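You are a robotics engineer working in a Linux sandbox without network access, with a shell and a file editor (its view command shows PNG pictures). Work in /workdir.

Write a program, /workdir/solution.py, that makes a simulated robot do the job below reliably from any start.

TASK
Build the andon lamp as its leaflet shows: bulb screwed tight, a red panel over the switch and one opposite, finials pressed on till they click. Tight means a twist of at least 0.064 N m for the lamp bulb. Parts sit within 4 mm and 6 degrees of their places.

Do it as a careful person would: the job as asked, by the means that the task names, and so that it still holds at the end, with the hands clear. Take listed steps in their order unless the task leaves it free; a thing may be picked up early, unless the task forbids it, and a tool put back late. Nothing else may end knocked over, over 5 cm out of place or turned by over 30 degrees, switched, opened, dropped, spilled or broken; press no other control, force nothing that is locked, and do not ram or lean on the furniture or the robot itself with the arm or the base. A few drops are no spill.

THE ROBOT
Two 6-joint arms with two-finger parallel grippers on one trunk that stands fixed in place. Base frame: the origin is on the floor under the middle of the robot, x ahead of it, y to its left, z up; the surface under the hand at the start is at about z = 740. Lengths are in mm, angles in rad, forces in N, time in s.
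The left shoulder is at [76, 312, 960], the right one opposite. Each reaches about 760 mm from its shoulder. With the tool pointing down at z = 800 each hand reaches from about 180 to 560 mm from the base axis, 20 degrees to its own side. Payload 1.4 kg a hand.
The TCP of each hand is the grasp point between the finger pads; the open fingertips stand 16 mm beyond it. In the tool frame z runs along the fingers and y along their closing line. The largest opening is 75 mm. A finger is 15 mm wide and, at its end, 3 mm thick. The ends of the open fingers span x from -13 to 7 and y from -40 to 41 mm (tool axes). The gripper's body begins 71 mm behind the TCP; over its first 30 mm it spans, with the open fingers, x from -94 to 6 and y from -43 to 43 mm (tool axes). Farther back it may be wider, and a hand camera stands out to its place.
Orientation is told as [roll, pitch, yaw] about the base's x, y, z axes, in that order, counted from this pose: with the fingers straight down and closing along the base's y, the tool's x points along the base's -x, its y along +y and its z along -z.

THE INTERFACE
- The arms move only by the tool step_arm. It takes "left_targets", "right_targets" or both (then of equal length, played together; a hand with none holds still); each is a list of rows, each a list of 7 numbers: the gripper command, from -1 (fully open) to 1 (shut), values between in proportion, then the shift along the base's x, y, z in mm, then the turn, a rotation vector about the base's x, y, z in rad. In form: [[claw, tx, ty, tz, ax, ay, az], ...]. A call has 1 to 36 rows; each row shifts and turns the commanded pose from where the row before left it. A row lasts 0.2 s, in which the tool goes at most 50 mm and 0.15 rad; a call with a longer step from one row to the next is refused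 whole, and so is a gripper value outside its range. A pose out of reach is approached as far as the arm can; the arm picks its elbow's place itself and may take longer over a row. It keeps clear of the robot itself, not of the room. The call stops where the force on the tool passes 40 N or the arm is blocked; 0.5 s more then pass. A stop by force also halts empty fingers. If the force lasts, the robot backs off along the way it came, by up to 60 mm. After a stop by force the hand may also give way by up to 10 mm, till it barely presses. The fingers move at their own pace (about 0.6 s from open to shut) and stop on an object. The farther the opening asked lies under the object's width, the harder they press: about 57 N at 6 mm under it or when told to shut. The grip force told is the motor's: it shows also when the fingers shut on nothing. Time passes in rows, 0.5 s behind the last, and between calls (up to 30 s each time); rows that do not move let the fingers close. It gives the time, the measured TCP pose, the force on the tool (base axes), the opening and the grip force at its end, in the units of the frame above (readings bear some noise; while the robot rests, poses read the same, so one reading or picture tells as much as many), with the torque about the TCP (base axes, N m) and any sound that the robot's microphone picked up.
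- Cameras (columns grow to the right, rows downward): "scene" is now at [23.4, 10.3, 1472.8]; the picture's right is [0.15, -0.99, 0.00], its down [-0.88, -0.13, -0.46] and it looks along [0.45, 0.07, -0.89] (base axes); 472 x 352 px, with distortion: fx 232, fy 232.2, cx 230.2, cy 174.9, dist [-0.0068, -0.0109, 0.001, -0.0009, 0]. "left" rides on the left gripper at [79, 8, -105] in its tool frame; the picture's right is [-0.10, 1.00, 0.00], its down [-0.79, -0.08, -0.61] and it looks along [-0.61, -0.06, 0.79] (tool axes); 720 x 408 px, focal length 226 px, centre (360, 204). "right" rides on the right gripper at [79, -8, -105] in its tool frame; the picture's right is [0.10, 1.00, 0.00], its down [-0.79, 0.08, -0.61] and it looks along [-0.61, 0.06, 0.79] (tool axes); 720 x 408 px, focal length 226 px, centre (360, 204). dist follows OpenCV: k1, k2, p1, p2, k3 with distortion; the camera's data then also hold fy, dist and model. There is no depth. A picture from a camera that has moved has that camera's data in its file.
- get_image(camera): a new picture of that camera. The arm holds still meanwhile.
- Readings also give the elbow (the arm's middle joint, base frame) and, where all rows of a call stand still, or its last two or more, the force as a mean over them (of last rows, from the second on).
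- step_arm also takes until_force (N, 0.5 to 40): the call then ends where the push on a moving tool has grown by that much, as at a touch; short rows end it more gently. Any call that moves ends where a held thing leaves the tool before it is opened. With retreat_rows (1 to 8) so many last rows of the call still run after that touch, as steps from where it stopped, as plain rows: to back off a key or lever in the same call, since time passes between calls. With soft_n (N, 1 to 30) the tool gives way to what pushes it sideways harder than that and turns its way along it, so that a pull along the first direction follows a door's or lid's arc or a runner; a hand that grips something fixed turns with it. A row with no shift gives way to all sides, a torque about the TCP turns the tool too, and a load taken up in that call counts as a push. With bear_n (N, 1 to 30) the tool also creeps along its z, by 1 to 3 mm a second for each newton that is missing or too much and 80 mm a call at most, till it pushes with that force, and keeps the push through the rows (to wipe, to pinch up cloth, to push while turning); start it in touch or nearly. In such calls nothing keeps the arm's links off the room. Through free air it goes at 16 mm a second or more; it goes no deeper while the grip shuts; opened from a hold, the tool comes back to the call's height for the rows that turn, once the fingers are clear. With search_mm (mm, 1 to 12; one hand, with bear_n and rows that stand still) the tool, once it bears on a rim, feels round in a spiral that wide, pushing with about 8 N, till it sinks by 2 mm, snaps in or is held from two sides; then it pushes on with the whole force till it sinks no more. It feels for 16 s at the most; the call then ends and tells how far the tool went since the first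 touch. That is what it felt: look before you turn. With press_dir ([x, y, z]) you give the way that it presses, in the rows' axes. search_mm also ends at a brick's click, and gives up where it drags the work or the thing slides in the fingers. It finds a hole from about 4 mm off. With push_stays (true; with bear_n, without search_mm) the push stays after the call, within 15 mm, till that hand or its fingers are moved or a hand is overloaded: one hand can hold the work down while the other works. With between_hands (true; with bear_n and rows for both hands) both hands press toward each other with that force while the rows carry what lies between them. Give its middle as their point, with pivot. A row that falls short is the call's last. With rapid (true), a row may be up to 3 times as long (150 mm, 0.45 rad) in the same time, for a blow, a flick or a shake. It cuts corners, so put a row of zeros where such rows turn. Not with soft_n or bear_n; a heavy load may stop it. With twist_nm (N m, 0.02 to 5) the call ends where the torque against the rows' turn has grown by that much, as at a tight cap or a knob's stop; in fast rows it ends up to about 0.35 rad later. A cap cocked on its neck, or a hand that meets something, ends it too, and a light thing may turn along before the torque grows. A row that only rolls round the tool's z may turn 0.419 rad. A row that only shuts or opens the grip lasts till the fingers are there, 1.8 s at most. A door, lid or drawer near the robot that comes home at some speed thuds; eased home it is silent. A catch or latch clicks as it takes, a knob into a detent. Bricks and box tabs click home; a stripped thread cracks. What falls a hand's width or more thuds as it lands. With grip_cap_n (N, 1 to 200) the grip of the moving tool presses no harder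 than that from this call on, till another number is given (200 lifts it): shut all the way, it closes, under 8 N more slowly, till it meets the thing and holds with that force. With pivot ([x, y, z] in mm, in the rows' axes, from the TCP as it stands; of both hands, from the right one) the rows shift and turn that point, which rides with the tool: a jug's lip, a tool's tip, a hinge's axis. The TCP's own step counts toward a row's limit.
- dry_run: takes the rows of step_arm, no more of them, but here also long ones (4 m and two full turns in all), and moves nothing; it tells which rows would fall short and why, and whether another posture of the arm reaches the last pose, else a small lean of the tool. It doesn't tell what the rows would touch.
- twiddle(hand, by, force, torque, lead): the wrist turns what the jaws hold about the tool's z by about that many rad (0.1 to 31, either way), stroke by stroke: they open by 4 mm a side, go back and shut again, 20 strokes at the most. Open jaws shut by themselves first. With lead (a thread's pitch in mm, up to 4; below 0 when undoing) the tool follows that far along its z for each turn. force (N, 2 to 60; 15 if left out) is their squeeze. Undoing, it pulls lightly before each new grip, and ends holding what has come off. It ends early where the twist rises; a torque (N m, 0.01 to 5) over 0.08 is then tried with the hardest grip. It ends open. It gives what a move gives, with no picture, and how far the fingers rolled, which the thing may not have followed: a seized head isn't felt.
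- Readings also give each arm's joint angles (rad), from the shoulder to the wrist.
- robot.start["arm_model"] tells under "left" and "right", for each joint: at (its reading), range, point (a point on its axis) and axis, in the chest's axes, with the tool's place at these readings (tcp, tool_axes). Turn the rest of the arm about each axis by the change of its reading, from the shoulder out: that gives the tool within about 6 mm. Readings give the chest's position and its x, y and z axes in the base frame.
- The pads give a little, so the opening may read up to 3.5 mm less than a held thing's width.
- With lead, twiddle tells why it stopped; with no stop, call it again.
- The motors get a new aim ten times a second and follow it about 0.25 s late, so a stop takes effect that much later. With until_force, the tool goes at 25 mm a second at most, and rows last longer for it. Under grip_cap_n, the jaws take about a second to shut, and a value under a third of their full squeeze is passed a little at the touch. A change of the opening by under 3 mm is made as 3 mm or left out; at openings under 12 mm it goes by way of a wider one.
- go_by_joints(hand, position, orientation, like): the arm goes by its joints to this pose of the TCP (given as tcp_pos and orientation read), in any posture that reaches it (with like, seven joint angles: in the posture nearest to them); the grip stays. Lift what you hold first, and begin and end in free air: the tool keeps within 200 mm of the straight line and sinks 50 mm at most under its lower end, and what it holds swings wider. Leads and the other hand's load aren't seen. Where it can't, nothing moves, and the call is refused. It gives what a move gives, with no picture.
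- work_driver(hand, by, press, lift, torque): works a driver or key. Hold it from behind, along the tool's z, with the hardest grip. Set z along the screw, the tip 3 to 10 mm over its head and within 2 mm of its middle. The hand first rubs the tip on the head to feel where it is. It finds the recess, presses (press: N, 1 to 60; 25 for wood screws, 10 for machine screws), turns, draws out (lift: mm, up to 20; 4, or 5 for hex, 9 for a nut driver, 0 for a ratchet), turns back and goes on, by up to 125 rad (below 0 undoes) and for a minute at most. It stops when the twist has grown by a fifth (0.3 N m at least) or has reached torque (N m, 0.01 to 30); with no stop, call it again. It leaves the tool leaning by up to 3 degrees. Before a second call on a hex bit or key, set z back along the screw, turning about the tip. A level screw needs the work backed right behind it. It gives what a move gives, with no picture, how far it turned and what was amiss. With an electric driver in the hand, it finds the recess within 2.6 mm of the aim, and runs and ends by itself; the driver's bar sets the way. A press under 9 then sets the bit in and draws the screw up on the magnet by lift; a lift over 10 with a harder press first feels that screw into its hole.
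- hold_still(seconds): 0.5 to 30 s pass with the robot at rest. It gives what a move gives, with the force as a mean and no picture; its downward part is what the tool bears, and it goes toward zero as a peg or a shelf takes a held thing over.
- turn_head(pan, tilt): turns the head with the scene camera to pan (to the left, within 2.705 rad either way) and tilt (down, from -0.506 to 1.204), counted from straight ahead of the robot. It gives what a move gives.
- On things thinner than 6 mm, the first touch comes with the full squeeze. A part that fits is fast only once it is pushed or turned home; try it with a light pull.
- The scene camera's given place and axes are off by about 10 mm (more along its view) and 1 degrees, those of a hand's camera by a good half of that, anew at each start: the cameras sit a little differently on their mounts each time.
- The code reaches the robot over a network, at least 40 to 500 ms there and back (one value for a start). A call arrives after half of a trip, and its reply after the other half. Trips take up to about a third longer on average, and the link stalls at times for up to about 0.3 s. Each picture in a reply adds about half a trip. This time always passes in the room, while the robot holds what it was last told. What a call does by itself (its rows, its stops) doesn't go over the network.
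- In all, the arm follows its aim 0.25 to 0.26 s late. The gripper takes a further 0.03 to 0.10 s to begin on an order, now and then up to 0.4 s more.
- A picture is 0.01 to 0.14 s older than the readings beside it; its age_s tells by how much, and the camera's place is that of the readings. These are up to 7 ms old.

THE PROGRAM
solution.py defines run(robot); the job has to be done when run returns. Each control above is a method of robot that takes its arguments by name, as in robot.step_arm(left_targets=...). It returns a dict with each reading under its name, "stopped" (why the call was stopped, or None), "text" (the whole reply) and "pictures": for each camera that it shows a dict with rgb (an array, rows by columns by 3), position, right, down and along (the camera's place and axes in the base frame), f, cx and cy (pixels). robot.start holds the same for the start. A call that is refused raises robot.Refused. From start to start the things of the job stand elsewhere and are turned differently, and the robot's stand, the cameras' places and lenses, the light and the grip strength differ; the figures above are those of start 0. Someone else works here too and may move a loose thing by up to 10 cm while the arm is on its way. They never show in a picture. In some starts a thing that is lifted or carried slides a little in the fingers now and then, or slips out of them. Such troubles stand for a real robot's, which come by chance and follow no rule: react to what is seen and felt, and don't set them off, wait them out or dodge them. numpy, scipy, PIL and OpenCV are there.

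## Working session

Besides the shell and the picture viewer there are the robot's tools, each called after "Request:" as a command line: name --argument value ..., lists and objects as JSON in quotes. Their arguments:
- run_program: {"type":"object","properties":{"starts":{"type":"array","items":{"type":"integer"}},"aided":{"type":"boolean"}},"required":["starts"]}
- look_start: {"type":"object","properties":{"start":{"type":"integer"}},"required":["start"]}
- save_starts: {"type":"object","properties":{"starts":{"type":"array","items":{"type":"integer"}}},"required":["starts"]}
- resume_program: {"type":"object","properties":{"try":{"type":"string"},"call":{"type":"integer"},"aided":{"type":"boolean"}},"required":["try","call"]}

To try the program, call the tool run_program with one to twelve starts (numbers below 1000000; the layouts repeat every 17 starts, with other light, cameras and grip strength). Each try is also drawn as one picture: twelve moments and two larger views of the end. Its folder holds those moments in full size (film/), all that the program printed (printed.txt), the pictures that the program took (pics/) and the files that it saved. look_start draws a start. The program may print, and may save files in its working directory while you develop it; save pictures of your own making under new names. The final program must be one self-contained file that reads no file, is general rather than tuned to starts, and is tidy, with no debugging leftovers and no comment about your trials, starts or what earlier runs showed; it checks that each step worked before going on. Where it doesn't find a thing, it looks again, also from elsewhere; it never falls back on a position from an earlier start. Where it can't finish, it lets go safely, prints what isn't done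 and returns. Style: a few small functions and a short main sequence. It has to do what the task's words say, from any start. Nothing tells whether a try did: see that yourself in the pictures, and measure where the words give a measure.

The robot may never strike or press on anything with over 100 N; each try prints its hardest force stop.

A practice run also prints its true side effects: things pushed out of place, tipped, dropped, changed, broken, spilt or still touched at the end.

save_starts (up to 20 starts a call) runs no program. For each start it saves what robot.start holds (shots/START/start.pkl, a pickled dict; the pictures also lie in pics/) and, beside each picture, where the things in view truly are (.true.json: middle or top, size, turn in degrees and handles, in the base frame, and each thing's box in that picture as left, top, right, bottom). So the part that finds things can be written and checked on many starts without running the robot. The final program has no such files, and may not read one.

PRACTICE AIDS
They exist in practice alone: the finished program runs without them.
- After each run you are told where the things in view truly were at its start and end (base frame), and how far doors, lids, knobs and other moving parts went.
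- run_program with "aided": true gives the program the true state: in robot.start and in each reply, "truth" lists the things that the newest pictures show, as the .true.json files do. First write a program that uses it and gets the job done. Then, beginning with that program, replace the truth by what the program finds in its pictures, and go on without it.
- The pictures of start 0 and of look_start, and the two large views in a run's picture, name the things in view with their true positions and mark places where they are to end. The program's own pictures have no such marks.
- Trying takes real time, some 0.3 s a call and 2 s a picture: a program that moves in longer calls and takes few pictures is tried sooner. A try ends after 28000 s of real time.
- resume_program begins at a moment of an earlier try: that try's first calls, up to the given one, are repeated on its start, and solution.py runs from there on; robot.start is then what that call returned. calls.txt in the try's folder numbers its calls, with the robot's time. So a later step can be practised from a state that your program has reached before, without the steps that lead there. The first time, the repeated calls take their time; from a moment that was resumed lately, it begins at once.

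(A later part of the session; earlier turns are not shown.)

```bash
cd /workdir && sed -n 270,520p src/m_handle.py
```

```text
    poise(arm, mouth, back, lean)
    steps = [(0, back + 9 * Z, lean, STILL), (6, back - Z, lean, STILL), (3, back - Z + 3 * wag, lean, -0.5 * Z),
             (5, back - Z - 3 * wag, lean, -0.8 * Z), (3, -Z, lean, 0.3 * lead - 0.8 * Z),
             (4, lead - Z + 2.5 * wag, 0.7 * lean, 0.7 * lead - Z),
             (5, lead - Z - 2.5 * wag, 0.3 * lean, 0.7 * lead - 1.5 * Z),
             (5, 2 * wag - Z, STILL, 0.3 * lead - 2 * Z), (5, -2 * Z, STILL, -2 * Z)]
    deeper = [(0, -2 * Z, STILL, -2 * Z), (7, -15 * Z, STILL, -Z), (4, -15 * Z, STILL, -Z)]
    height = work(arm, mouth, steps)
    return height < (3 if again else -4) and work(arm, mouth, deeper) < max(-10, height - 6)


def onto_pins(arm, seat, mouth):
    """Lowers a rail or a finial onto the pins, whose tips lead it."""
    poise(arm, mouth, STILL, STILL)
    steps = [(0, 9 * Z, STILL, STILL), (6, -Z, STILL, STILL), (5, -Z, STILL, STILL), (5, -7 * Z, STILL, STILL),
             (4, -11 * Z, STILL, -Z), (6, -min(15, seat.entry + 3) * Z, STILL, -Z)]
    return work(arm, mouth, steps) < -min(7.5, seat.entry - 3)


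def slide_down(arm, target, drop):
    """Wiggles the held part down its seat till it is this high above it, or sinks no more."""
    sway, push = 1.5 * target[:3, 0] * ("panel" in arm.held.kind), 0.5
    while push < 6 and height_over(arm, target) > drop + 0.5:
        before = height_over(arm, target)
        heights = np.linspace(before, max(before - 15 if before < 55 else 45, drop - 2), 5)
        rows, sides = 2 + int(before - heights[-1]) // 16, np.array([0, 1, -1, 1, -1]) * (before < 55)
        steps = [(rows * (k > 0), heights[k] * Z, STILL, sides[k] * sway - push * Z) for k in range(5)]
        after = work(arm, target, steps + [(4, heights[-1] * Z, STILL, -push * Z)])
        push += 2 * (after > heights[-1] + 3) + 3 * (after > before - 1)


def is_in(arm, seat, target, drop):
    """Whether the held part has sunk deep enough to be let go, and a panel has stayed in line with its grooves."""
    off = gap(target, arm.tool @ arm.held.pose)[:3]
    if "panel" in seat.kind:
        return off[2] < drop + 11 and abs(off @ target[:3, 1]) < 5
    return off[2] < min(drop + seat.entry / 2, seat.entry - 3)


@contextlib.contextmanager
def through_stops(arm):
    """Lets the work go on after the arm was stopped, unless it has lost what it held."""
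    try:
        yield
    except Setback:
        if arm.lost_hold():
            raise


def back_out(arm, seat, target, over):
    """Lifts the held part straight out of its seat, or else back to the joint angles over it; tells if it came free."""
    with through_stops(arm):
        arm.play([arm.q])
        for pull in (0, 2, 4):
            height = height_over(arm, target)
            top = max(height, seat.entry + HOVER)
            arm.feel(raised(arm.tool, -height), foot_of(arm.held, target),
                     [(0, height * Z, STILL, STILL), (6 + int(top - height) // 5, top * Z, STILL, pull * Z)])
            if height_over(arm, target) > seat.entry + 3:
                return True
    with through_stops(arm):
        arm.move([over], shake=False)
    return height_over(arm, target) > seat.entry


def check_seat(bench, arm, seat, part):
    """Looks whether a part that was let go sits in its seat, from more sides as long as that isn't plain."""
    left, part.pose = part.pose, nearest_alike(part.kind, seat.pose, part.pose)
    part.rest, part.seated = None, True
    views, shown = [bench.look(arm)], 0
    for last in (False, False, True):
        home, amiss = (fitted(part.kind, T, spread, views[-2:], bench.bodies([part]))
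                       for T, spread in ((part.pose, HOME), (left, LET_GO)))
        off = gap(nearest_alike(part.kind, part.pose, amiss.pose), amiss.pose)
        margin = 0.15 if norm(off[:3]) < 16 else 0.04
        astray = amiss.share > max(home.share + margin, 0.55) and (norm(off[:3]) > 3.5 or norm(off[3:]) > 0.1)
        print("  check", round(views[-1].quality, 2), round(home.share, 2), round(home.length), mm(gap(part.pose, home.pose)), round(amiss.share, 2), round(amiss.length), mm(off), true(part.kind, part.pose[:3, 3]))  #dbg
        shown = max(shown, home.share, amiss.share * (norm(off[:3]) < 3.5))
        if not astray and (max(shown, amiss.share) > 0.3 if last else home.share > 0.5 and home.length > 50):
            return seat.accept(part)
        views += [] if last else close_view(bench, part, views)
    part.pose = amiss.pose
    seat.doubt(part)
    raise Setback(f"the {part.kind} does not sit in its seat")


def put_in(bench, seat, move):
    """Sets the held part into its seat."""
    arm, part, drop = move.arm, move.part, (move.goal - seat.pose)[2, 3]
    enter = into_grooves if "panel" in seat.kind else onto_pins if seat.posts else into_hole
    part.balks += 1
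    target, over = line_up(bench, arm, seat, move.goal), arm.q
    bench.lamp_cover = bench.lamp_cover + np.diag(NUDGED ** 2)
    with through_stops(arm):
        if enter(arm, seat, raised(target, seat.entry)):
            slide_down(arm, target, drop)
    if not is_in(arm, seat, target, drop) and back_out(arm, seat, target, over):
        if "panel" in part.kind:
            show_panel(bench, arm)
        raise Setback(f"the {part.kind} does not go in")
    let_go(arm, move.hold)
    check_seat(bench, arm, seat, part)


# ---------------------------------------------------------------- pressing a finial on

def is_fast(bench, seat):
    """Whether the part in a seat is made fast; for a finial, the last snap or pop that was heard tells."""
    for arm in bench.arms:
        sounds, arm.heard = re.findall("snap|pop", arm.heard), ""
        if sounds and seat.kind == "finial":
            seat.fast = sounds[-1] == "snap"
    return seat.fast


def pressing_move(bench, finial):
    """A pinch low on a finial in which an arm can press hard."""
    options = []
    for arm in bench.arms:
        holds = grasps("finial")[grasps("finial")["middle"][:, 2] < 0]
        q, reach = arm.angles(finial.pose @ holds["tool"])
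        holds = holds[reach > 0]
        holds["price"] += (38 - arm.strength(q[reach > 0])).clip(0)
        options += [(arm, holds)] * bool(len(holds))
    return best_move(bench, finial, options, finial.pose[None], 0)


def bear_down(arm, tool, foot, last, push, sway=0.0):
    """Goes over from one downward push to another, swaying sideways by some newtons; gives the push that is kept.

    None is kept if the robot has dropped an aim that led too far.
    """
    sunk = (arm.tool - tool)[2, 3] * Z
    sways = [(2, sunk, STILL, sway * way - push * Z) for way in (X, Y, -X, -Y, STILL) if sway]
    arm.feel(tool, foot, [(0, sunk, STILL, -last * Z), (5 + int(abs(push - last) / 3), sunk, STILL, -push * Z)] + sways)
    print("  press", round(push), mm(gap(tool, arm.tool)), arm.force, arm.width, said(arm.reply))  #dbg
    if arm.force[2] > push - 14:
        return push
    arm.aim = arm.q
    return 0


def press_finial(bench, seat):
    """Pinches a finial that sits on its pin, and presses ever harder till it snaps on.

    One that is too stiff for the arms at this post is given up for another.
    """
    if seat.presses > 1 and any(part.kind == "finial" and part not in seat.spurned for part in bench.loose()):
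        return seat.spurn()
    move = pressing_move(bench, seat.part)
    arm, _ = move.arm, grip(bench, move)
    tool, foot, push, again = arm.tool, foot_of(seat.part, seat.part.pose), 0, min(seat.presses, 2)
    bench.lamp_cover, seat.presses = bench.lamp_cover + np.diag(NUDGED ** 2), seat.presses + 1
    print("  pressing", arm.name, round(move.cost, 1), np.degrees(np.arccos(-tool[2, 2])).round(), arm.strength(arm.q[None])[0])  #dbg
    try:
        for harder in np.linspace(6, arm.strength(arm.q[None])[0].clip(12, 32) + 1.5 * again, 10):
            if not is_fast(bench, seat) and norm(gap(tool, arm.tool)[:3]) < 20:
                push = bear_down(arm, tool, foot, push, harder, 1.5 * again)
        if push > 26:
            push = bear_down(arm, tool, foot, push, push - 3)
        if push:
            bear_down(arm, tool, foot, push, 3)
    finally:
        let_go(arm, move.hold)
    if not is_fast(bench, seat):
        arm.balked.append(arm.angles(tool)[0])
        raise Setback("the finial does not snap on")


# ---------------------------------------------------------------- screwing the bulb in

BULB_WIDTH, BULB_SQUEEZE, BULB_TWIST, PITCH, BULB_DOWN = 32, 12, 0.1, 2.7, RECESS_FLOOR + 41


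def longest_stroke(bench, middle):
    """The arm that can turn farthest round the bulb, the pose at which it begins, and the angle."""
    angles, strokes = np.linspace(0, -4 * np.pi, 145), []
    obstacles = bench.obstacles(thing for thing in bench.things if thing.kind == "bulb")
    for arm, tilt in itertools.product(bench.arms, np.linspace(-0.9, 0.9, 9)):
        tools = pose(middle) @ spin(2, angles) @ spin(1, tilt) @ TOOL_DOWN @ slid(-8, Z)
        q, reach = arm.angles(np.stack([tools, tools @ slid(-45, Z)]))
        room = arm_clearance(arm, q[0], obstacles, BULB_WIDTH + SPARE)
        good = (reach[0] > 0.06) & (room > 4) & np.r_[True, abs(np.diff(q[0], axis=0)).max(1) < 0.3]
        for first in np.flatnonzero(good[:72] & (reach[1, :72] > 0.02)):
            count = np.r_[good[first:first + 28], False].argmin()
            worth = -angles[count - 1] - abs(tilt) + 2 * reach[0, first:first + count].min().clip(None, 0.2)
            strokes.append((worth, arm, tools[first], -angles[count - 1]))
    if not strokes:
        raise Setback("no hand can turn the bulb")
    return max(strokes, key=lambda stroke: stroke[0])[1:]


def turn_stroke(arm, tool, middle, angle):
    """Turns the bulb by one stroke, pressing it down meanwhile; tells how far, and whether the twist stopped it."""
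    rows, push, tight = 4 + int(angle / 0.1), -6 * Z, False
    arm.set_fingers(0, grip_cap_n=BULB_SQUEEZE)
    try:
        if abs(arm.width - BULB_WIDTH) > 4:
            raise Setback("the fingers missed the bulb")
        arm.feel(tool, middle, [(0, STILL, STILL, STILL), (4, STILL, STILL, push)])
        arm.feel(tool, middle, [(0, STILL, STILL, push), (rows, STILL, -angle * Z, push)], twist_nm=BULB_TWIST)
        arm.feel(tool, middle, [(0, STILL, -angle * Z, push), (4, STILL, -angle * Z, -Z)])
    except Setback:
        tight = "torque grew" in (arm.reply["stopped"] or "")
        if not tight:
            raise
    finally:
        print("  stroke", tight, mm(gap(tool, arm.tool)), arm.width, arm.force, arm.torque * 100, said(arm.reply)[:60])  #dbg
        arm.set_fingers(BULB_WIDTH + SPARE + 6)
    arm.move([arm.aim])
    turned = (1 - gap(tool, arm.tool)[5]) % (2 * np.pi) - 1
    arm.feel(tool, middle, [(0, STILL, -turned * Z, STILL), (5 + int(turned / 0.13), STILL, STILL, STILL),
                            (5, STILL, STILL, STILL)])
    return turned, tight


def screw_bulb(bench, seat):
    """Screws the bulb in by strokes, till it is down its thread and the twist has stopped two strokes running."""
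    bulb = seat.part
    arm, tool, angle = longest_stroke(bench, apply(bulb.pose, 7 * Z))
    print("  strokes", arm.name, angle, tool[2, 2])  #dbg
    tool, stops = pose(-bulb.pose[:3, 3]) @ tool, 0
    arm.claw = claw_for(BULB_WIDTH + SPARE)
    bench.travel(arm, arm.reachable(pose(bulb.pose[:3, 3]) @ tool @ slid(-45, Z)))
    if bench.look(arm).lamp_amiss:
        raise Setback("the lamp is not where it was")
    arm.glide(pose(bulb.pose[:3, 3]) @ tool, shake=True)
    try:
        for _ in range(int(30 / angle) + 3):
            turned, tight = turn_stroke(arm, pose(bulb.pose[:3, 3]) @ tool, apply(bulb.pose, 7 * Z), angle)
            sunk = min(turned * PITCH / (2 * np.pi), bulb.pose[2, 3] - BULB_DOWN)
            bulb.pose, stops = raised(bulb.pose, -sunk), (stops + 1) * tight
            bench.lamp_cover = bench.lamp_cover + np.diag(NUDGED ** 2)
            bench.look(arm)
            print("  bulb", round(turned, 2), bulb.pose[2, 3].round(1), mm(twist(bench.base.pose))[[0, 1, 5]], true("bulb", 0 * Z), true("holder", 0 * Z))  #dbg
            seat.fast = stops > 1 and turned < 0.5 and bulb.pose[2, 3] < BULB_DOWN + PITCH
            if seat.fast:
                return
    finally:
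        bulb.doubted = not seat.fast
        arm.glide(pose(bulb.pose[:3, 3]) @ tool @ slid(-45, Z))
    raise Setback("the bulb does not get tight")
```

```bash
cd /workdir && cat src/f_room.py src/b_parts.py src/g_bench.py
```

```text
# ---------------------------------------------------------------- keeping clear

ROOMY = 32.0
LEVER = np.array([400, 400, 300, 200, 200, 100])
TRUNK = Shape(box("black", (-200, 147), 832, (600, 852)) + box("black", (-60, 75), 110, (852, 1600))
              + [block for y, half in itertools.product((300, -300), ((45, 28), (28, 45)))
                 for block in placed(box("black", 2 * half[0], 2 * half[1], (852, 975)), pose([60, y, 0]))])
KERB = Shape([box("light", x, y, (TABLE_TOP, -3))[0] for x, y in (
    ((-209.4, -206), 898), ((124.8, 128.2), 898), ((-209, 128), (445.5, 449)), ((-209, 128), (-449, -445.5)))])
OPEN_HAND = Shape(placed(finger_solids(1, False), pose(37.5 * Y)) + placed(finger_solids(-1, False), pose(-37.5 * Y)))
LIMBS = [Shape(box("white", (0, 245), 80, (-35, 100))),
         Shape(box("black", (-35, 40), 70, (-32, 40)) + box("black", (-35, 40), 90, (40, 108))
               + box("black", (40, 95), 62, (-31, 45)))]


@functools.cache
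def skin(shape, spacing):
    """Points spread over the faces of a body."""
    points = []
    for _, corners in shape.solids:
        for triangle in corners[ConvexHull(corners).simplices]:
            n = int(norm(triangle - np.roll(triangle, 1, 0), axis=1).max() / spacing * 2) + 1
            points.append([(i, j, n - i - j) for i in range(n + 1) for j in range(n + 1 - i)] @ triangle / n)
    points = np.concatenate(points)
    outermost = points[np.argsort(-norm(points - points.mean(0), axis=1))]
    return outermost[np.unique(outermost // spacing, axis=0, return_index=True)[1]]


@functools.cache
def patches(shape, spacing):
    """The skin of a body in bunches of 16 neighbouring points."""
    bunches, ready = [skin(shape, spacing)], []
    while bunches:
        p = bunches.pop()
        if len(p) <= 16:
            ready.append(np.resize(p, (16, 3)))
        else:
            bunches += np.array_split(p[np.argsort(p[:, np.ptp(p, axis=0).argmax()])], 2)
    return np.array(ready)


class Obstacles:
    """Bodies in the world, each of their solids taken as a block."""

    def __init__(self, bodies, roomy=16.0):
        self.roomy = roomy
        self.into = np.array([pose(-c.mean(0)) @ inv(T) for shape, T in bodies for c in shape.corners])
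        self.half = np.concatenate([np.ptp(shape.corners, axis=1) / 2 for shape, _ in bodies])

    @staticmethod
    def distance(local, half):
        out = abs(local) - half
        return norm(np.maximum(out, 0), axis=-1) + np.minimum(out.max(-1), 0)

    def gaps(self, points):
        """Distance from each point to the nearest block."""
        return functools.reduce(np.minimum, (self.distance(apply(T, points), half)
                                             for T, half in zip(self.into, self.half)))

    def clearance(self, shape, poses, spacing, berth=0.0):
        """Free room round a body at each of its poses, less the berth it needs, as far as it matters."""
        points = patches(shape, spacing)
        centres = points.mean(1)
        radii, middle = norm(points - centres[:, None], axis=2).max(1), centres.mean(0)
        local = self.into @ poses[:, None]
        bound = norm(points - middle, axis=2).max() + berth + self.roomy
        which, block = np.nonzero(self.distance(apply_each(local, middle), self.half) < bound)
        local, half = local[which, block, :3].transpose(0, 2, 1), self.half[block, None]
        rough = self.distance(centres @ local[:, :3] + local[:, 3:], half)
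        pair, patch = np.nonzero(rough < radii + berth + self.roomy)
        near = self.distance(points[patch] @ local[pair, :3] + local[pair, 3:], half[pair]).min(1)
        room = np.full(len(poses), self.roomy)
        np.minimum.at(room, which[pair], near - berth)
        return room


def arm_clearance(arm, q, obstacles, width, load=None):
    """Free room round the arm at joint angles q[n]; load is (shape, pose in the tool's frame)."""
    forearm, wrist, tool = np.moveaxis(arm.frames(q), 1, 0)
    parts = [(finger, tool @ slid(s * width / 2, Y), 4, 0) for finger, s in zip(arm.fingers, (1, -1))]
    parts += [(arm.palm, tool, 8, 2), (HEEL, tool, 10, 0), (MOTOR, tool, 10, 3), (BRACKET, tool, 8, 3)]
    parts += [(load[0], tool @ load[1], 6, 0)] if load else []
    limbs = [(shape, T, 16, 6) for shape, T in zip(LIMBS, (forearm, wrist))]
    trunk, (*told_limbs, told) = Obstacles([(TRUNK, np.eye(4))]), links(arm.side, q)
    own = [(OPEN_HAND, told, 12, 28), (MOTOR, told, 16, 42), (BRACKET, told, 16, 14)]
    own += [(shape, T, 16, berth) for shape, T, berth in zip(LIMBS, told_limbs, (5, 12))]
    own += [(load[0], told @ load[1], 12, 10)] if load else []
    refused = [norm((q - bad) * LEVER, axis=1) / 4 - 10 for bad in arm.refused]
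    return np.min([obstacles.clearance(*part) for part in parts + limbs]
                  + [2 * trunk.clearance(*part) for part in own] + refused, axis=0)


def way_up(arm, q, clearance):
    """Joint angles that lead from q up and out into the open, step by step."""
    way = [q]
    for stride in (15, 20, 25, 30, 40, 50, 60, 70):
        steps = way[-1] + stride * unit(RANDOM.normal([0, -0.7, -0.3, 0, 0, 0], 1, (50, 6))) / LEVER
        room = clearance(np.r_[steps, (steps + way[-1]) / 2]).reshape(2, -1)
        downward, height = arm.frames(steps)[:, 2, 2, 2:].T
        worth = room.min(0) + room[0] + height.clip(None, 430) - 80 * downward
        way.append(steps[(worth + 1000 * reach_left(steps).clip(None, 0.04)).argmax()])
    return way[1:]


def shortest_way(nodes, free):
    """The shortest chain of free steps from the first node to the second, or None."""
    cost, known = norm((nodes[:, None] - nodes) * LEVER, axis=2) + 60, set()
    for _ in range(150):
        _, following = dijkstra(cost, indices=1, return_predecessors=True)
        way = [0]
        while way[-1] not in (1, -9999):
            way.append(following[way[-1]])
        if way[-1] != 1:
            break
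        for a, b in sorted(zip(way, way[1:]), key=lambda pair: cost[pair]):
            if (a, b) not in known and not free(nodes[a], nodes[b]):
                cost[[a, b]] *= 1.03
                cost[a, b] = cost[b, a] = np.inf
                break
            known.add((a, b))
        else:
            return list(nodes[way[1:]])
    return None


def route(arm, goal, clearance):
    """Joint angles to pass on a free way to the goal: the farther from its ends, the more room it keeps."""
    ends = nodes = np.array([arm.aim, goal])
    allowed = np.minimum(0.8 * clearance(ends), clearance(ends)) - 1
    for growth, most, extra in ((0.25, 30, None), (0.25, 30, 0), (0.15, 24, 20), (0.08, 16, 30), (0.04, 10, 60)):
        def blocked(q):
            need = allowed + growth * norm((q[:, None] - ends) * LEVER, axis=2)
            return clearance(q) < need.min(1).clip(None, most)

        def free(a, b):
            return not blocked(np.linspace(a, b, int(norm((b - a) * LEVER) / 16) + 3)).any()

        if extra is not None:
            ups = np.array([way_up(arm, end, clearance) for end in ends])
            between = ups[0, -1] + RANDOM.uniform(0, 1, (extra, 1)) * (ups[1, -1] - ups[0, -1])
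            nodes = np.r_[ups.reshape(-1, 6), between + RANDOM.normal(0, 0.2, (extra, 6))]
            nodes = np.r_[ends, nodes[(reach_left(nodes) > 0.02) & ~blocked(nodes)]]
        way = shortest_way(nodes, free)
        if way:
            print("  tight route", most) if most < 24 else None  #dbg
            return way
    raise Setback("no free way for the arm")


# ---------------------------------------------------------------- the kit and the gripper

CORNERS = list(itertools.product((1, -1), repeat=2))
BASE_TOP, RECESS_FLOOR, POCKET_FLOOR, TABLE_TOP = 35.3, 29.7, 13.2, -11.0
FELT = (-206.0, 124.8), (-445.5, 445.5)
STANDS = [(75, -170 - 60 * k) for k in range(4)]
RACKS = [(-157 + 70 * k, 170) for k in range(4)]
RING = (-19.6, -350.2)


def rim(material, outer, inner, z):
    """A square frame round a rectangular hole."""
    solids = []
    for s in (1, -1):
        solids += box(material, sorted((s * inner[0] / 2, s * outer / 2)), outer, z)
        solids += box(material, inner[0], sorted((s * inner[1] / 2, s * outer / 2)), z)
    return solids


def base_solids():
    solids = rim("dark", 142.5, (57, 57), (0, BASE_TOP)) + rim("post", 57, (30.6, 46.4), (0, RECESS_FLOOR))
    solids += box("post", 30.6, 46.4, (0, POCKET_FLOOR)) + box("yellow", (-71.8, -71.25), 44, (7, 26))
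    for a, b in CORNERS:
        solids += placed(box("hole", 11.9, 11.9, (-1, 0.02)), pose([55 * a, 55 * b, BASE_TOP]))
    return solids


def stand_solids():
    solids = []
    for stand in STANDS:
        solids += placed(box("light", 21.2, 21.2, (0, 18.6)), pose([*stand, 0]))
    for (x, y), (a, b) in itertools.product(RACKS, CORNERS):
        solids += placed(box("light", 5.0, 11.6, (0, 19.3)), pose([x + 4.6 * a, y + 38 * b, 0]))
    return solids + lathe("light", [(30.4, 0), (30.4, 14)], RING) + lathe("post", [(17, 13), (17, 14.02)], RING)


def post_solids():
    solids = box("post", 11, 11, (-88, -67.6)) + box("groove", 9.6, 9.6, (-67.6, 56.5))
    for a, b in CORNERS:
        solids += placed(box("post", 6.7, 6.7, (-67.6, 56.5)), pose([5.9 * a, 5.9 * b, 0]))
    return solids + lathe("light", [(7, 56.5), (7, 88)])


def rail_solids(material, low):
    holes = [lathe("hole", [(8.1, low - 0.02), (8.1, low + 11.02)], (x, 0))[0] for x in (55, -55)]
    return box(material, 156, 18.2, (low, low + 11)) + holes


def finger_solids(side, carriage):
    """A finger with its pad in the plane y = 0, on the side of y with the given sign."""
    bend = [(5.4, 0, -10), (5.4, 7.7, -10), (-28.5, 7.7, -10), (-28.5, 0.7, -10)]
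    tip = [(5.7, 0, 16), (5.7, 2.7, 16), (-6.4, 2.7, 16), (-6.4, 0, 16)]
    root = [(9, 4, -62.1), (9, 22.7, -62.1), (-60, 23.2, -62.1), (-78.2, 4.8, -62.1), (5.5, 23.3, -46.9)]
    solids = [("black", np.array(bend + tip, float)), ("black", np.array(bend + root, float))]
    if carriage:
        solids += box("black", (-62.4, 5.6), (4, 23.8), (-66.7, -62.1))
        solids += box("black", (-12, 5.6), (-34.8, 4), (-66.7, -62.1))
        solids += box("black", (-12, 3.6), (-34.8, -5), (-74, -66.7))
    return placed(solids, np.diag([1, side, 1, 1]))


def palm_solids(side):
    outline = [(-8, -38.1), (-8, 42.7), (-46, -38.2), (-46, 38), (-80, -36), (-80, 36)]
    plate = np.array([(x, y, z) for x, y in outline for z in (-84, -78.5)])
    solids = box("black", (-22, -1.7), (-37, 43.6), (-78.5, -70.8)) + [("black", plate)]
    return placed(solids, np.diag([1, side, 1, 1]))


MOTOR = Shape(lathe("black", [(62, -190), (62, -85)], (-44, 0)))
HEEL = Shape(box("black", (-104, -70), 86, (-101, -71)))
BRACKET = Shape(box("black", (-15, 70), 40, (-140, -105)) + box("black", (62, 104), 56, (-138, -93)))
SHAPES = {
    "table": Shape(box("table", (-300, 400), 1500, (-60, TABLE_TOP))),
    "board": Shape(box("felt", *FELT, (-1, 0)) + box("light", (-209.4, 128.2), 897.8, (TABLE_TOP, -2))),
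    "stands": Shape(stand_solids()),
    "base": Shape(base_solids()),
    "bin": Shape(box("yellow", (154, 390), (-581, -274), (TABLE_TOP, 70))),
    "leaflet": Shape(placed(box("white", 2, 422.5, (0, 304.5)), pose(turn=0.51 * Y))),
    "battery": Shape(box("green", 45.2, 29.6, 16.2)),
    "holder": Shape(box("white", 55.6, 55.6, (-15.0, -7.2)) + lathe("white", [(26, -7.2), (26, 14.8)])
                    + lathe("post", [(17.2, 14), (17.2, 14.82)])),
    "bulb": Shape(lathe("steel", [(10.4, -32), (14.4, -28), (14.4, -13.5)])
                  + lathe("glass", [(13.8, -13.5), (32, 0.6), (32, 19.8), (16, 31.6)])),
    "post": Shape(post_solids()),
    "red panel": Shape(box("light", 99, 4, 124) + box("red", 83, 4.04, 108)),
    "cream panel": Shape(box("light", 99, 4, 124) + box("cream", 83, 4.04, 108)),
    "plain rail": Shape(rail_solids("dark", -5.5)),
    "lipped rail": Shape(rail_solids("light", 0) + box("light", 89, 18.2, (-11, 0))),
    "finial": Shape(lathe("brass", [(15.6, -9.1), (15.6, 2), (14, 4.8), (9.6, 7.7), (1, 9.2)])
                    + lathe("hole", [(7.6, -9.12), (7.6, -8)])),
}


# ---------------------------------------------------------------- the bench and what is on it

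PARKED = np.array([-0.72, -0.05, 1.55, 1.4, 1.57, -0.3])
LIFT = 30.0
SEEN_TWICE = np.array([1.0, 1.0, 0.8, 0.02, 0.02, 0.02])
IN_RACK = np.array([0.8, 1.5, 0.3, 0.004, 0.02, 0.01])
NUDGED = np.array([2.0, 2.0, 0.015])
STANDING = np.array([0.5, 0.5, 0.3, 0.004, 0.004, 0.02])


class Thing:
    """Something on the bench, with the covariance of its pose.  While it is held, its pose is in the tool's frame.

    A part that lies loose has a rest, which is its way of lying; lift is the height at which it comes free.
    """

    def __init__(self, kind, T, spread=SEEN_TWICE, landmark=False):
        self.kind, self.shape, self.pose = kind, SHAPES[kind], T
        self.cover, self.landmark, self.seated = np.diag(np.square(spread)), landmark, False
        self.rest, self.lift, self.doubted, self.unseen, self.balks = None, LIFT, False, 0, 0


def kit():
    """The things whose places on the board are given."""
    things = [Thing("table", np.eye(4)), Thing("bin", np.eye(4))]
    things += [Thing(kind, np.eye(4), landmark=True) for kind in ("board", "stands", "base")]
    things += [Thing("post", pose([*stand, 88]), STANDING, True) for stand in STANDS]
    return things + [Thing(kind, pose([*rack, 62], np.pi / 2 * Z), IN_RACK)
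                     for kind, rack in zip(2 * ["red panel", "cream panel"], RACKS)]


class Bench:
    """The robot's picture of the bench, kept up to date with its cameras."""

    def __init__(self, robot):
        self.robot, self.things = robot, kit()
        self.arms = [Arm(robot, "left"), Arm(robot, "right")]
        self.head_error, self.astray = np.eye(4), []
        self.base = next(thing for thing in self.things if thing.kind == "base")
        self.base.seated, self.lamp_cover = True, np.diag(NUDGED ** 2) / 25
        self.seats = lamp_seats(self.base)

    def other(self, arm):
        return self.arms[arm is self.arms[0]]

    def held(self):
        return self.arms[0].held or self.arms[1].held

    def next_seat(self, kind):
        return next(seat for seat in self.seats if seat.kind == kind and not seat.part)

    def lose(self, part, place):
        """Forgets a part that is not where it was, and notes where to look for it."""
        self.things = [thing for thing in self.things if thing is not part]
        self.astray.append((part.kind, place))
        for seat in self.seats:
            seat.part = None if seat.part is part else seat.part

    def loose(self):
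        return [t for t in self.things if t.rest is not None and t not in (arm.held for arm in self.arms)]

    def bodies(self, without=()):
        """Shapes and poses of the things that no hand holds."""
        left_out = [*without, *(arm.held for arm in self.arms)]
        return [(thing.shape, thing.pose) for thing in self.things if thing not in left_out]

    def arm_bodies(self, arm, q=None):
        forearm, wrist, tool = arm.frames(arm.q if q is None else q)
        hand = arm.hand() + [(BRACKET, np.eye(4))]
        return [(shape, tool @ T) for shape, T in hand] + list(zip(LIMBS, (forearm, wrist)))

    def obstacles(self, without=(), more=()):
        """What stands on the table and the board, and the board's edge."""
        floor = [t for t in self.things if t.kind in ("table", "board")]
        return Obstacles(self.bodies([*without, *floor]) + [(KERB, np.eye(4)), *more])

    def travel(self, arm, goal, shake=True):
        """Takes an arm to joint angles on a free way, once the other arm is parked."""
        other = self.other(arm)
        if abs(other.q - PARKED).max() > 0.1 and goal is not PARKED:
            self.travel(other, PARKED, shake=False)
        obstacles = Obstacles(self.bodies() + self.arm_bodies(other), ROOMY)
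        width, load = max(arm.width, OPEN * (1 - arm.claw) / 2), arm.held and (arm.held.shape, arm.held.pose)
        arm.move(route(arm, goal, lambda q: arm_clearance(arm, q, obstacles, width, load)), shake)

    def match(self, arm, view, spread, free, marks):
        """Fits the tool's pose, the lamp's slide and the poses of the free things to a hand camera's picture."""
        tool, eye = arm.tool, inv(arm.mount)

        def model(x):
            world = eye @ inv(nudged(tool, x[:6]))
            lamp = world @ self.lamp_slide(x[6:9])
            poses = [nudged(t.pose, step) for t, step in zip(free, x[9:].reshape(-1, 6))] + [t.pose for t in marks]
            return [[(t.shape, (lamp if t.seated else world) @ T) for t, T in zip([*free, *marks], poses)]]

        rest = self.bodies([*free, *marks]) + self.arm_bodies(self.other(arm))
        hand = arm.hand() + ([(arm.held.shape, arm.held.pose)] if arm.held else [])
        others = [(shape, eye @ inv(tool) @ T) for shape, T in rest] + [(shape, eye @ T) for shape, T in hand]
        prior = block_diag(spread, self.lamp_cover, *(t.cover + 1e-8 * np.eye(6) for t in free))
        faith = [1] * len(free) + [1 if t.landmark else 0.01 for t in marks]
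        lost, fits = np.trace(spread[3:, 3:]) > 0.02 ** 2, []
        for attempt in range(10 if lost else 1):
            fit = Fit([view], model, [others], prior, faith=faith)
            fit.y[:6] = RANDOM.normal(0, 1, 6) * (attempt > 0)
            fit.share, fit.length = fit.align().support()
            fit.quality = fit.share @ (fit.length * faith) / (fit.length @ faith + 50)
            fit.good, fit.lost = bool(fit.quality > (0.55 if lost else 0.28)), lost
            fits.append(fit)
            if fit.quality > 0.65:
                break
        return max(fits, key=lambda fit: fit.quality)

    def look(self, arm, free=(), view=None):
        """Takes a picture, and corrects the poses of the arm, the lamp and the free things by it."""
        fresh, view = not view, view or arm.picture()
        spread, gain = arm.doubt()
        marks = [t for t in self.things if t.kind not in ("table", "bin") and t not in [*free, self.held()]]
        view.pose = arm.tool @ arm.mount
        view.others = view.sees([body for a in self.arms for body in self.arm_bodies(a)])
        fit = self.match(arm, view, spread, free, marks)
        lamp = fit.length * [t.seated for t in [*free, *marks]]
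        lamp_share = fit.share @ lamp / lamp.sum() if lamp.sum() > 400 else 1
        view.placed, view.lamp_amiss = fit.good, lamp_share < 0.15
        view.quality, view.lamp = fit.quality, (round(fit.share @ lamp / (lamp.sum() + 1), 2), round(lamp.sum()))  #dbg
        if fresh and lamp_share < 0.27 and not fit.lost and self.find_lamp(view):
            return self.look(arm, free, view)
        for k, thing in enumerate(free):
            thing.pose = nudged(thing.pose, fit.x[6 * k + 9:6 * k + 15])
            thing.share, thing.length = fit.share[k], fit.length[k]
        if view.placed:
            arm.learn(fit.x[:6], spread - fit.covariance[:6, :6], gain)
            self.move_lamp(self.lamp_slide(fit.x[6:9]))
            self.lamp_cover = fit.covariance[6:9, 6:9] + np.diag(NUDGED ** 2) / 400
        view.pose = arm.tool @ arm.mount
        return view

    def find_lamp(self, view):
        """Searches a picture for a lamp that was pushed aside; tells whether it was found."""
        seated = [thing for thing in self.things if thing.seated]
        others = view.sees(self.bodies(seated)) + view.others

        def model(x):
            return [view.sees([(t.shape, self.lamp_slide(x) @ t.pose) for t in seated])]

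        for attempt in range(24):
            fit = Fit([view], model, [others], [55, 55, 0.2])
            fit.y = RANDOM.normal(0, min(attempt / 8, 1), 3)
            share, length = fit.search((8, 5, 3, 2, 1.2), 300, 0.4).refine().support()
            if share @ length > 0.5 * length.sum() + 60:
                print("  LAMP FOUND", fit.x * [1, 1, 1000], attempt, round(share @ length / length.sum(), 2))  #dbg
                self.move_lamp(self.lamp_slide(fit.x))
                self.lamp_cover = np.diag(NUDGED ** 2)
                return True
        print("  lamp not found", view.lamp)  #dbg
        return False

    def lamp_slide(self, step):
        """The motion of the lamp when it slides and turns on the board."""
        return self.base.pose @ pose([*step[:2], 0], step[2] * Z) @ inv(self.base.pose)

    def move_lamp(self, motion):
        for thing in self.things:
            if thing.seated:
                thing.pose = motion @ thing.pose

    def head_view(self):
        view = View(self.robot.get_image(camera="scene")["pictures"]["scene"])
        view.pose = self.head_error @ self.arms[0].stand @ view.told
        view.others = view.sees([body for arm in self.arms for body in self.arm_bodies(arm)])
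        return view

    def find_board(self, view):
        """Sets the world frame from a picture of the head camera."""
        bodies = [(t.shape, t.pose) for t in self.things if t.kind != "table"]
        for _ in range(12):
            guess = pose([RANDOM.normal(465, 25), RANDOM.uniform(-100, 200), 751])
            view.pose = inv(guess) @ view.told

            def model(x):
                return [[(shape, inv(view.pose) @ pose(x[:3], x[3:]) @ T) for shape, T in bodies]]

            fit = Fit([view], model, [[(SHAPES["table"], inv(view.pose))]], [45, 70, 12, 0.015, 0.015, 0.04])
            share, _ = fit.search((8, 5, 3, 2, 1.2), 1200).refine().support()
            if share[3] > 0.5 and share.mean() > 0.4:
                world = guess @ pose(fit.x[:3], fit.x[3:])
                scale = (view.told[2, 3] - 751) / (view.told[2, 3] - world[2, 3])
                upright = pose(view.told[:3, 3] + scale * (world - view.told)[:3, 3], twist(world)[5] * Z)
                self.head_error = inv(world) @ upright
                for arm in self.arms:
                    arm.stand = inv(upright)
                view.pose = inv(world) @ view.told
                return True
        return False

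    def find_leaflet(self, view):
        others = [(shape, inv(view.pose) @ T) for shape, T in self.bodies()]
        best = 0, pose([150, 40, TABLE_TOP])
        for y in (-60, 10, 80, 150):
            def at(x):
                return pose([200 + x[0], y + x[1], TABLE_TOP], x[2] * Z)

            fit = Fit([view], lambda x: [[(SHAPES["leaflet"], inv(view.pose) @ at(x))]], [others], [30, 40, 0.08])
            share = fit.search((6, 3, 1.5)).refine().support()[0][0]
            if share > max(best[0], 0.4):
                best = share, at(fit.x)
        self.things.append(Thing("leaflet", best[1]))


def calibrate_mount(arm, views, widths):
    """Finds where the camera sits on the hand from the gripper's outline in its own pictures."""
    def model(x):
        return [[(shape, inv(nudged(arm.mount, x)) @ T) for shape, T in arm.hand(w)[:3]] for w in widths]

    others = [[(MOTOR, inv(arm.mount))]] * len(views)
    fits = [Fit(views, model, others, [5, 5, 5, 0.008, 0.008, 0.008]).search((8, 5, 3, 2)).refine((4, 3, 2, 1.5))
            for _ in range(3)]
    best = max(fits, key=lambda fit: fit.support()[0].mean())
    arm.mount = nudged(arm.mount, best.x)
```

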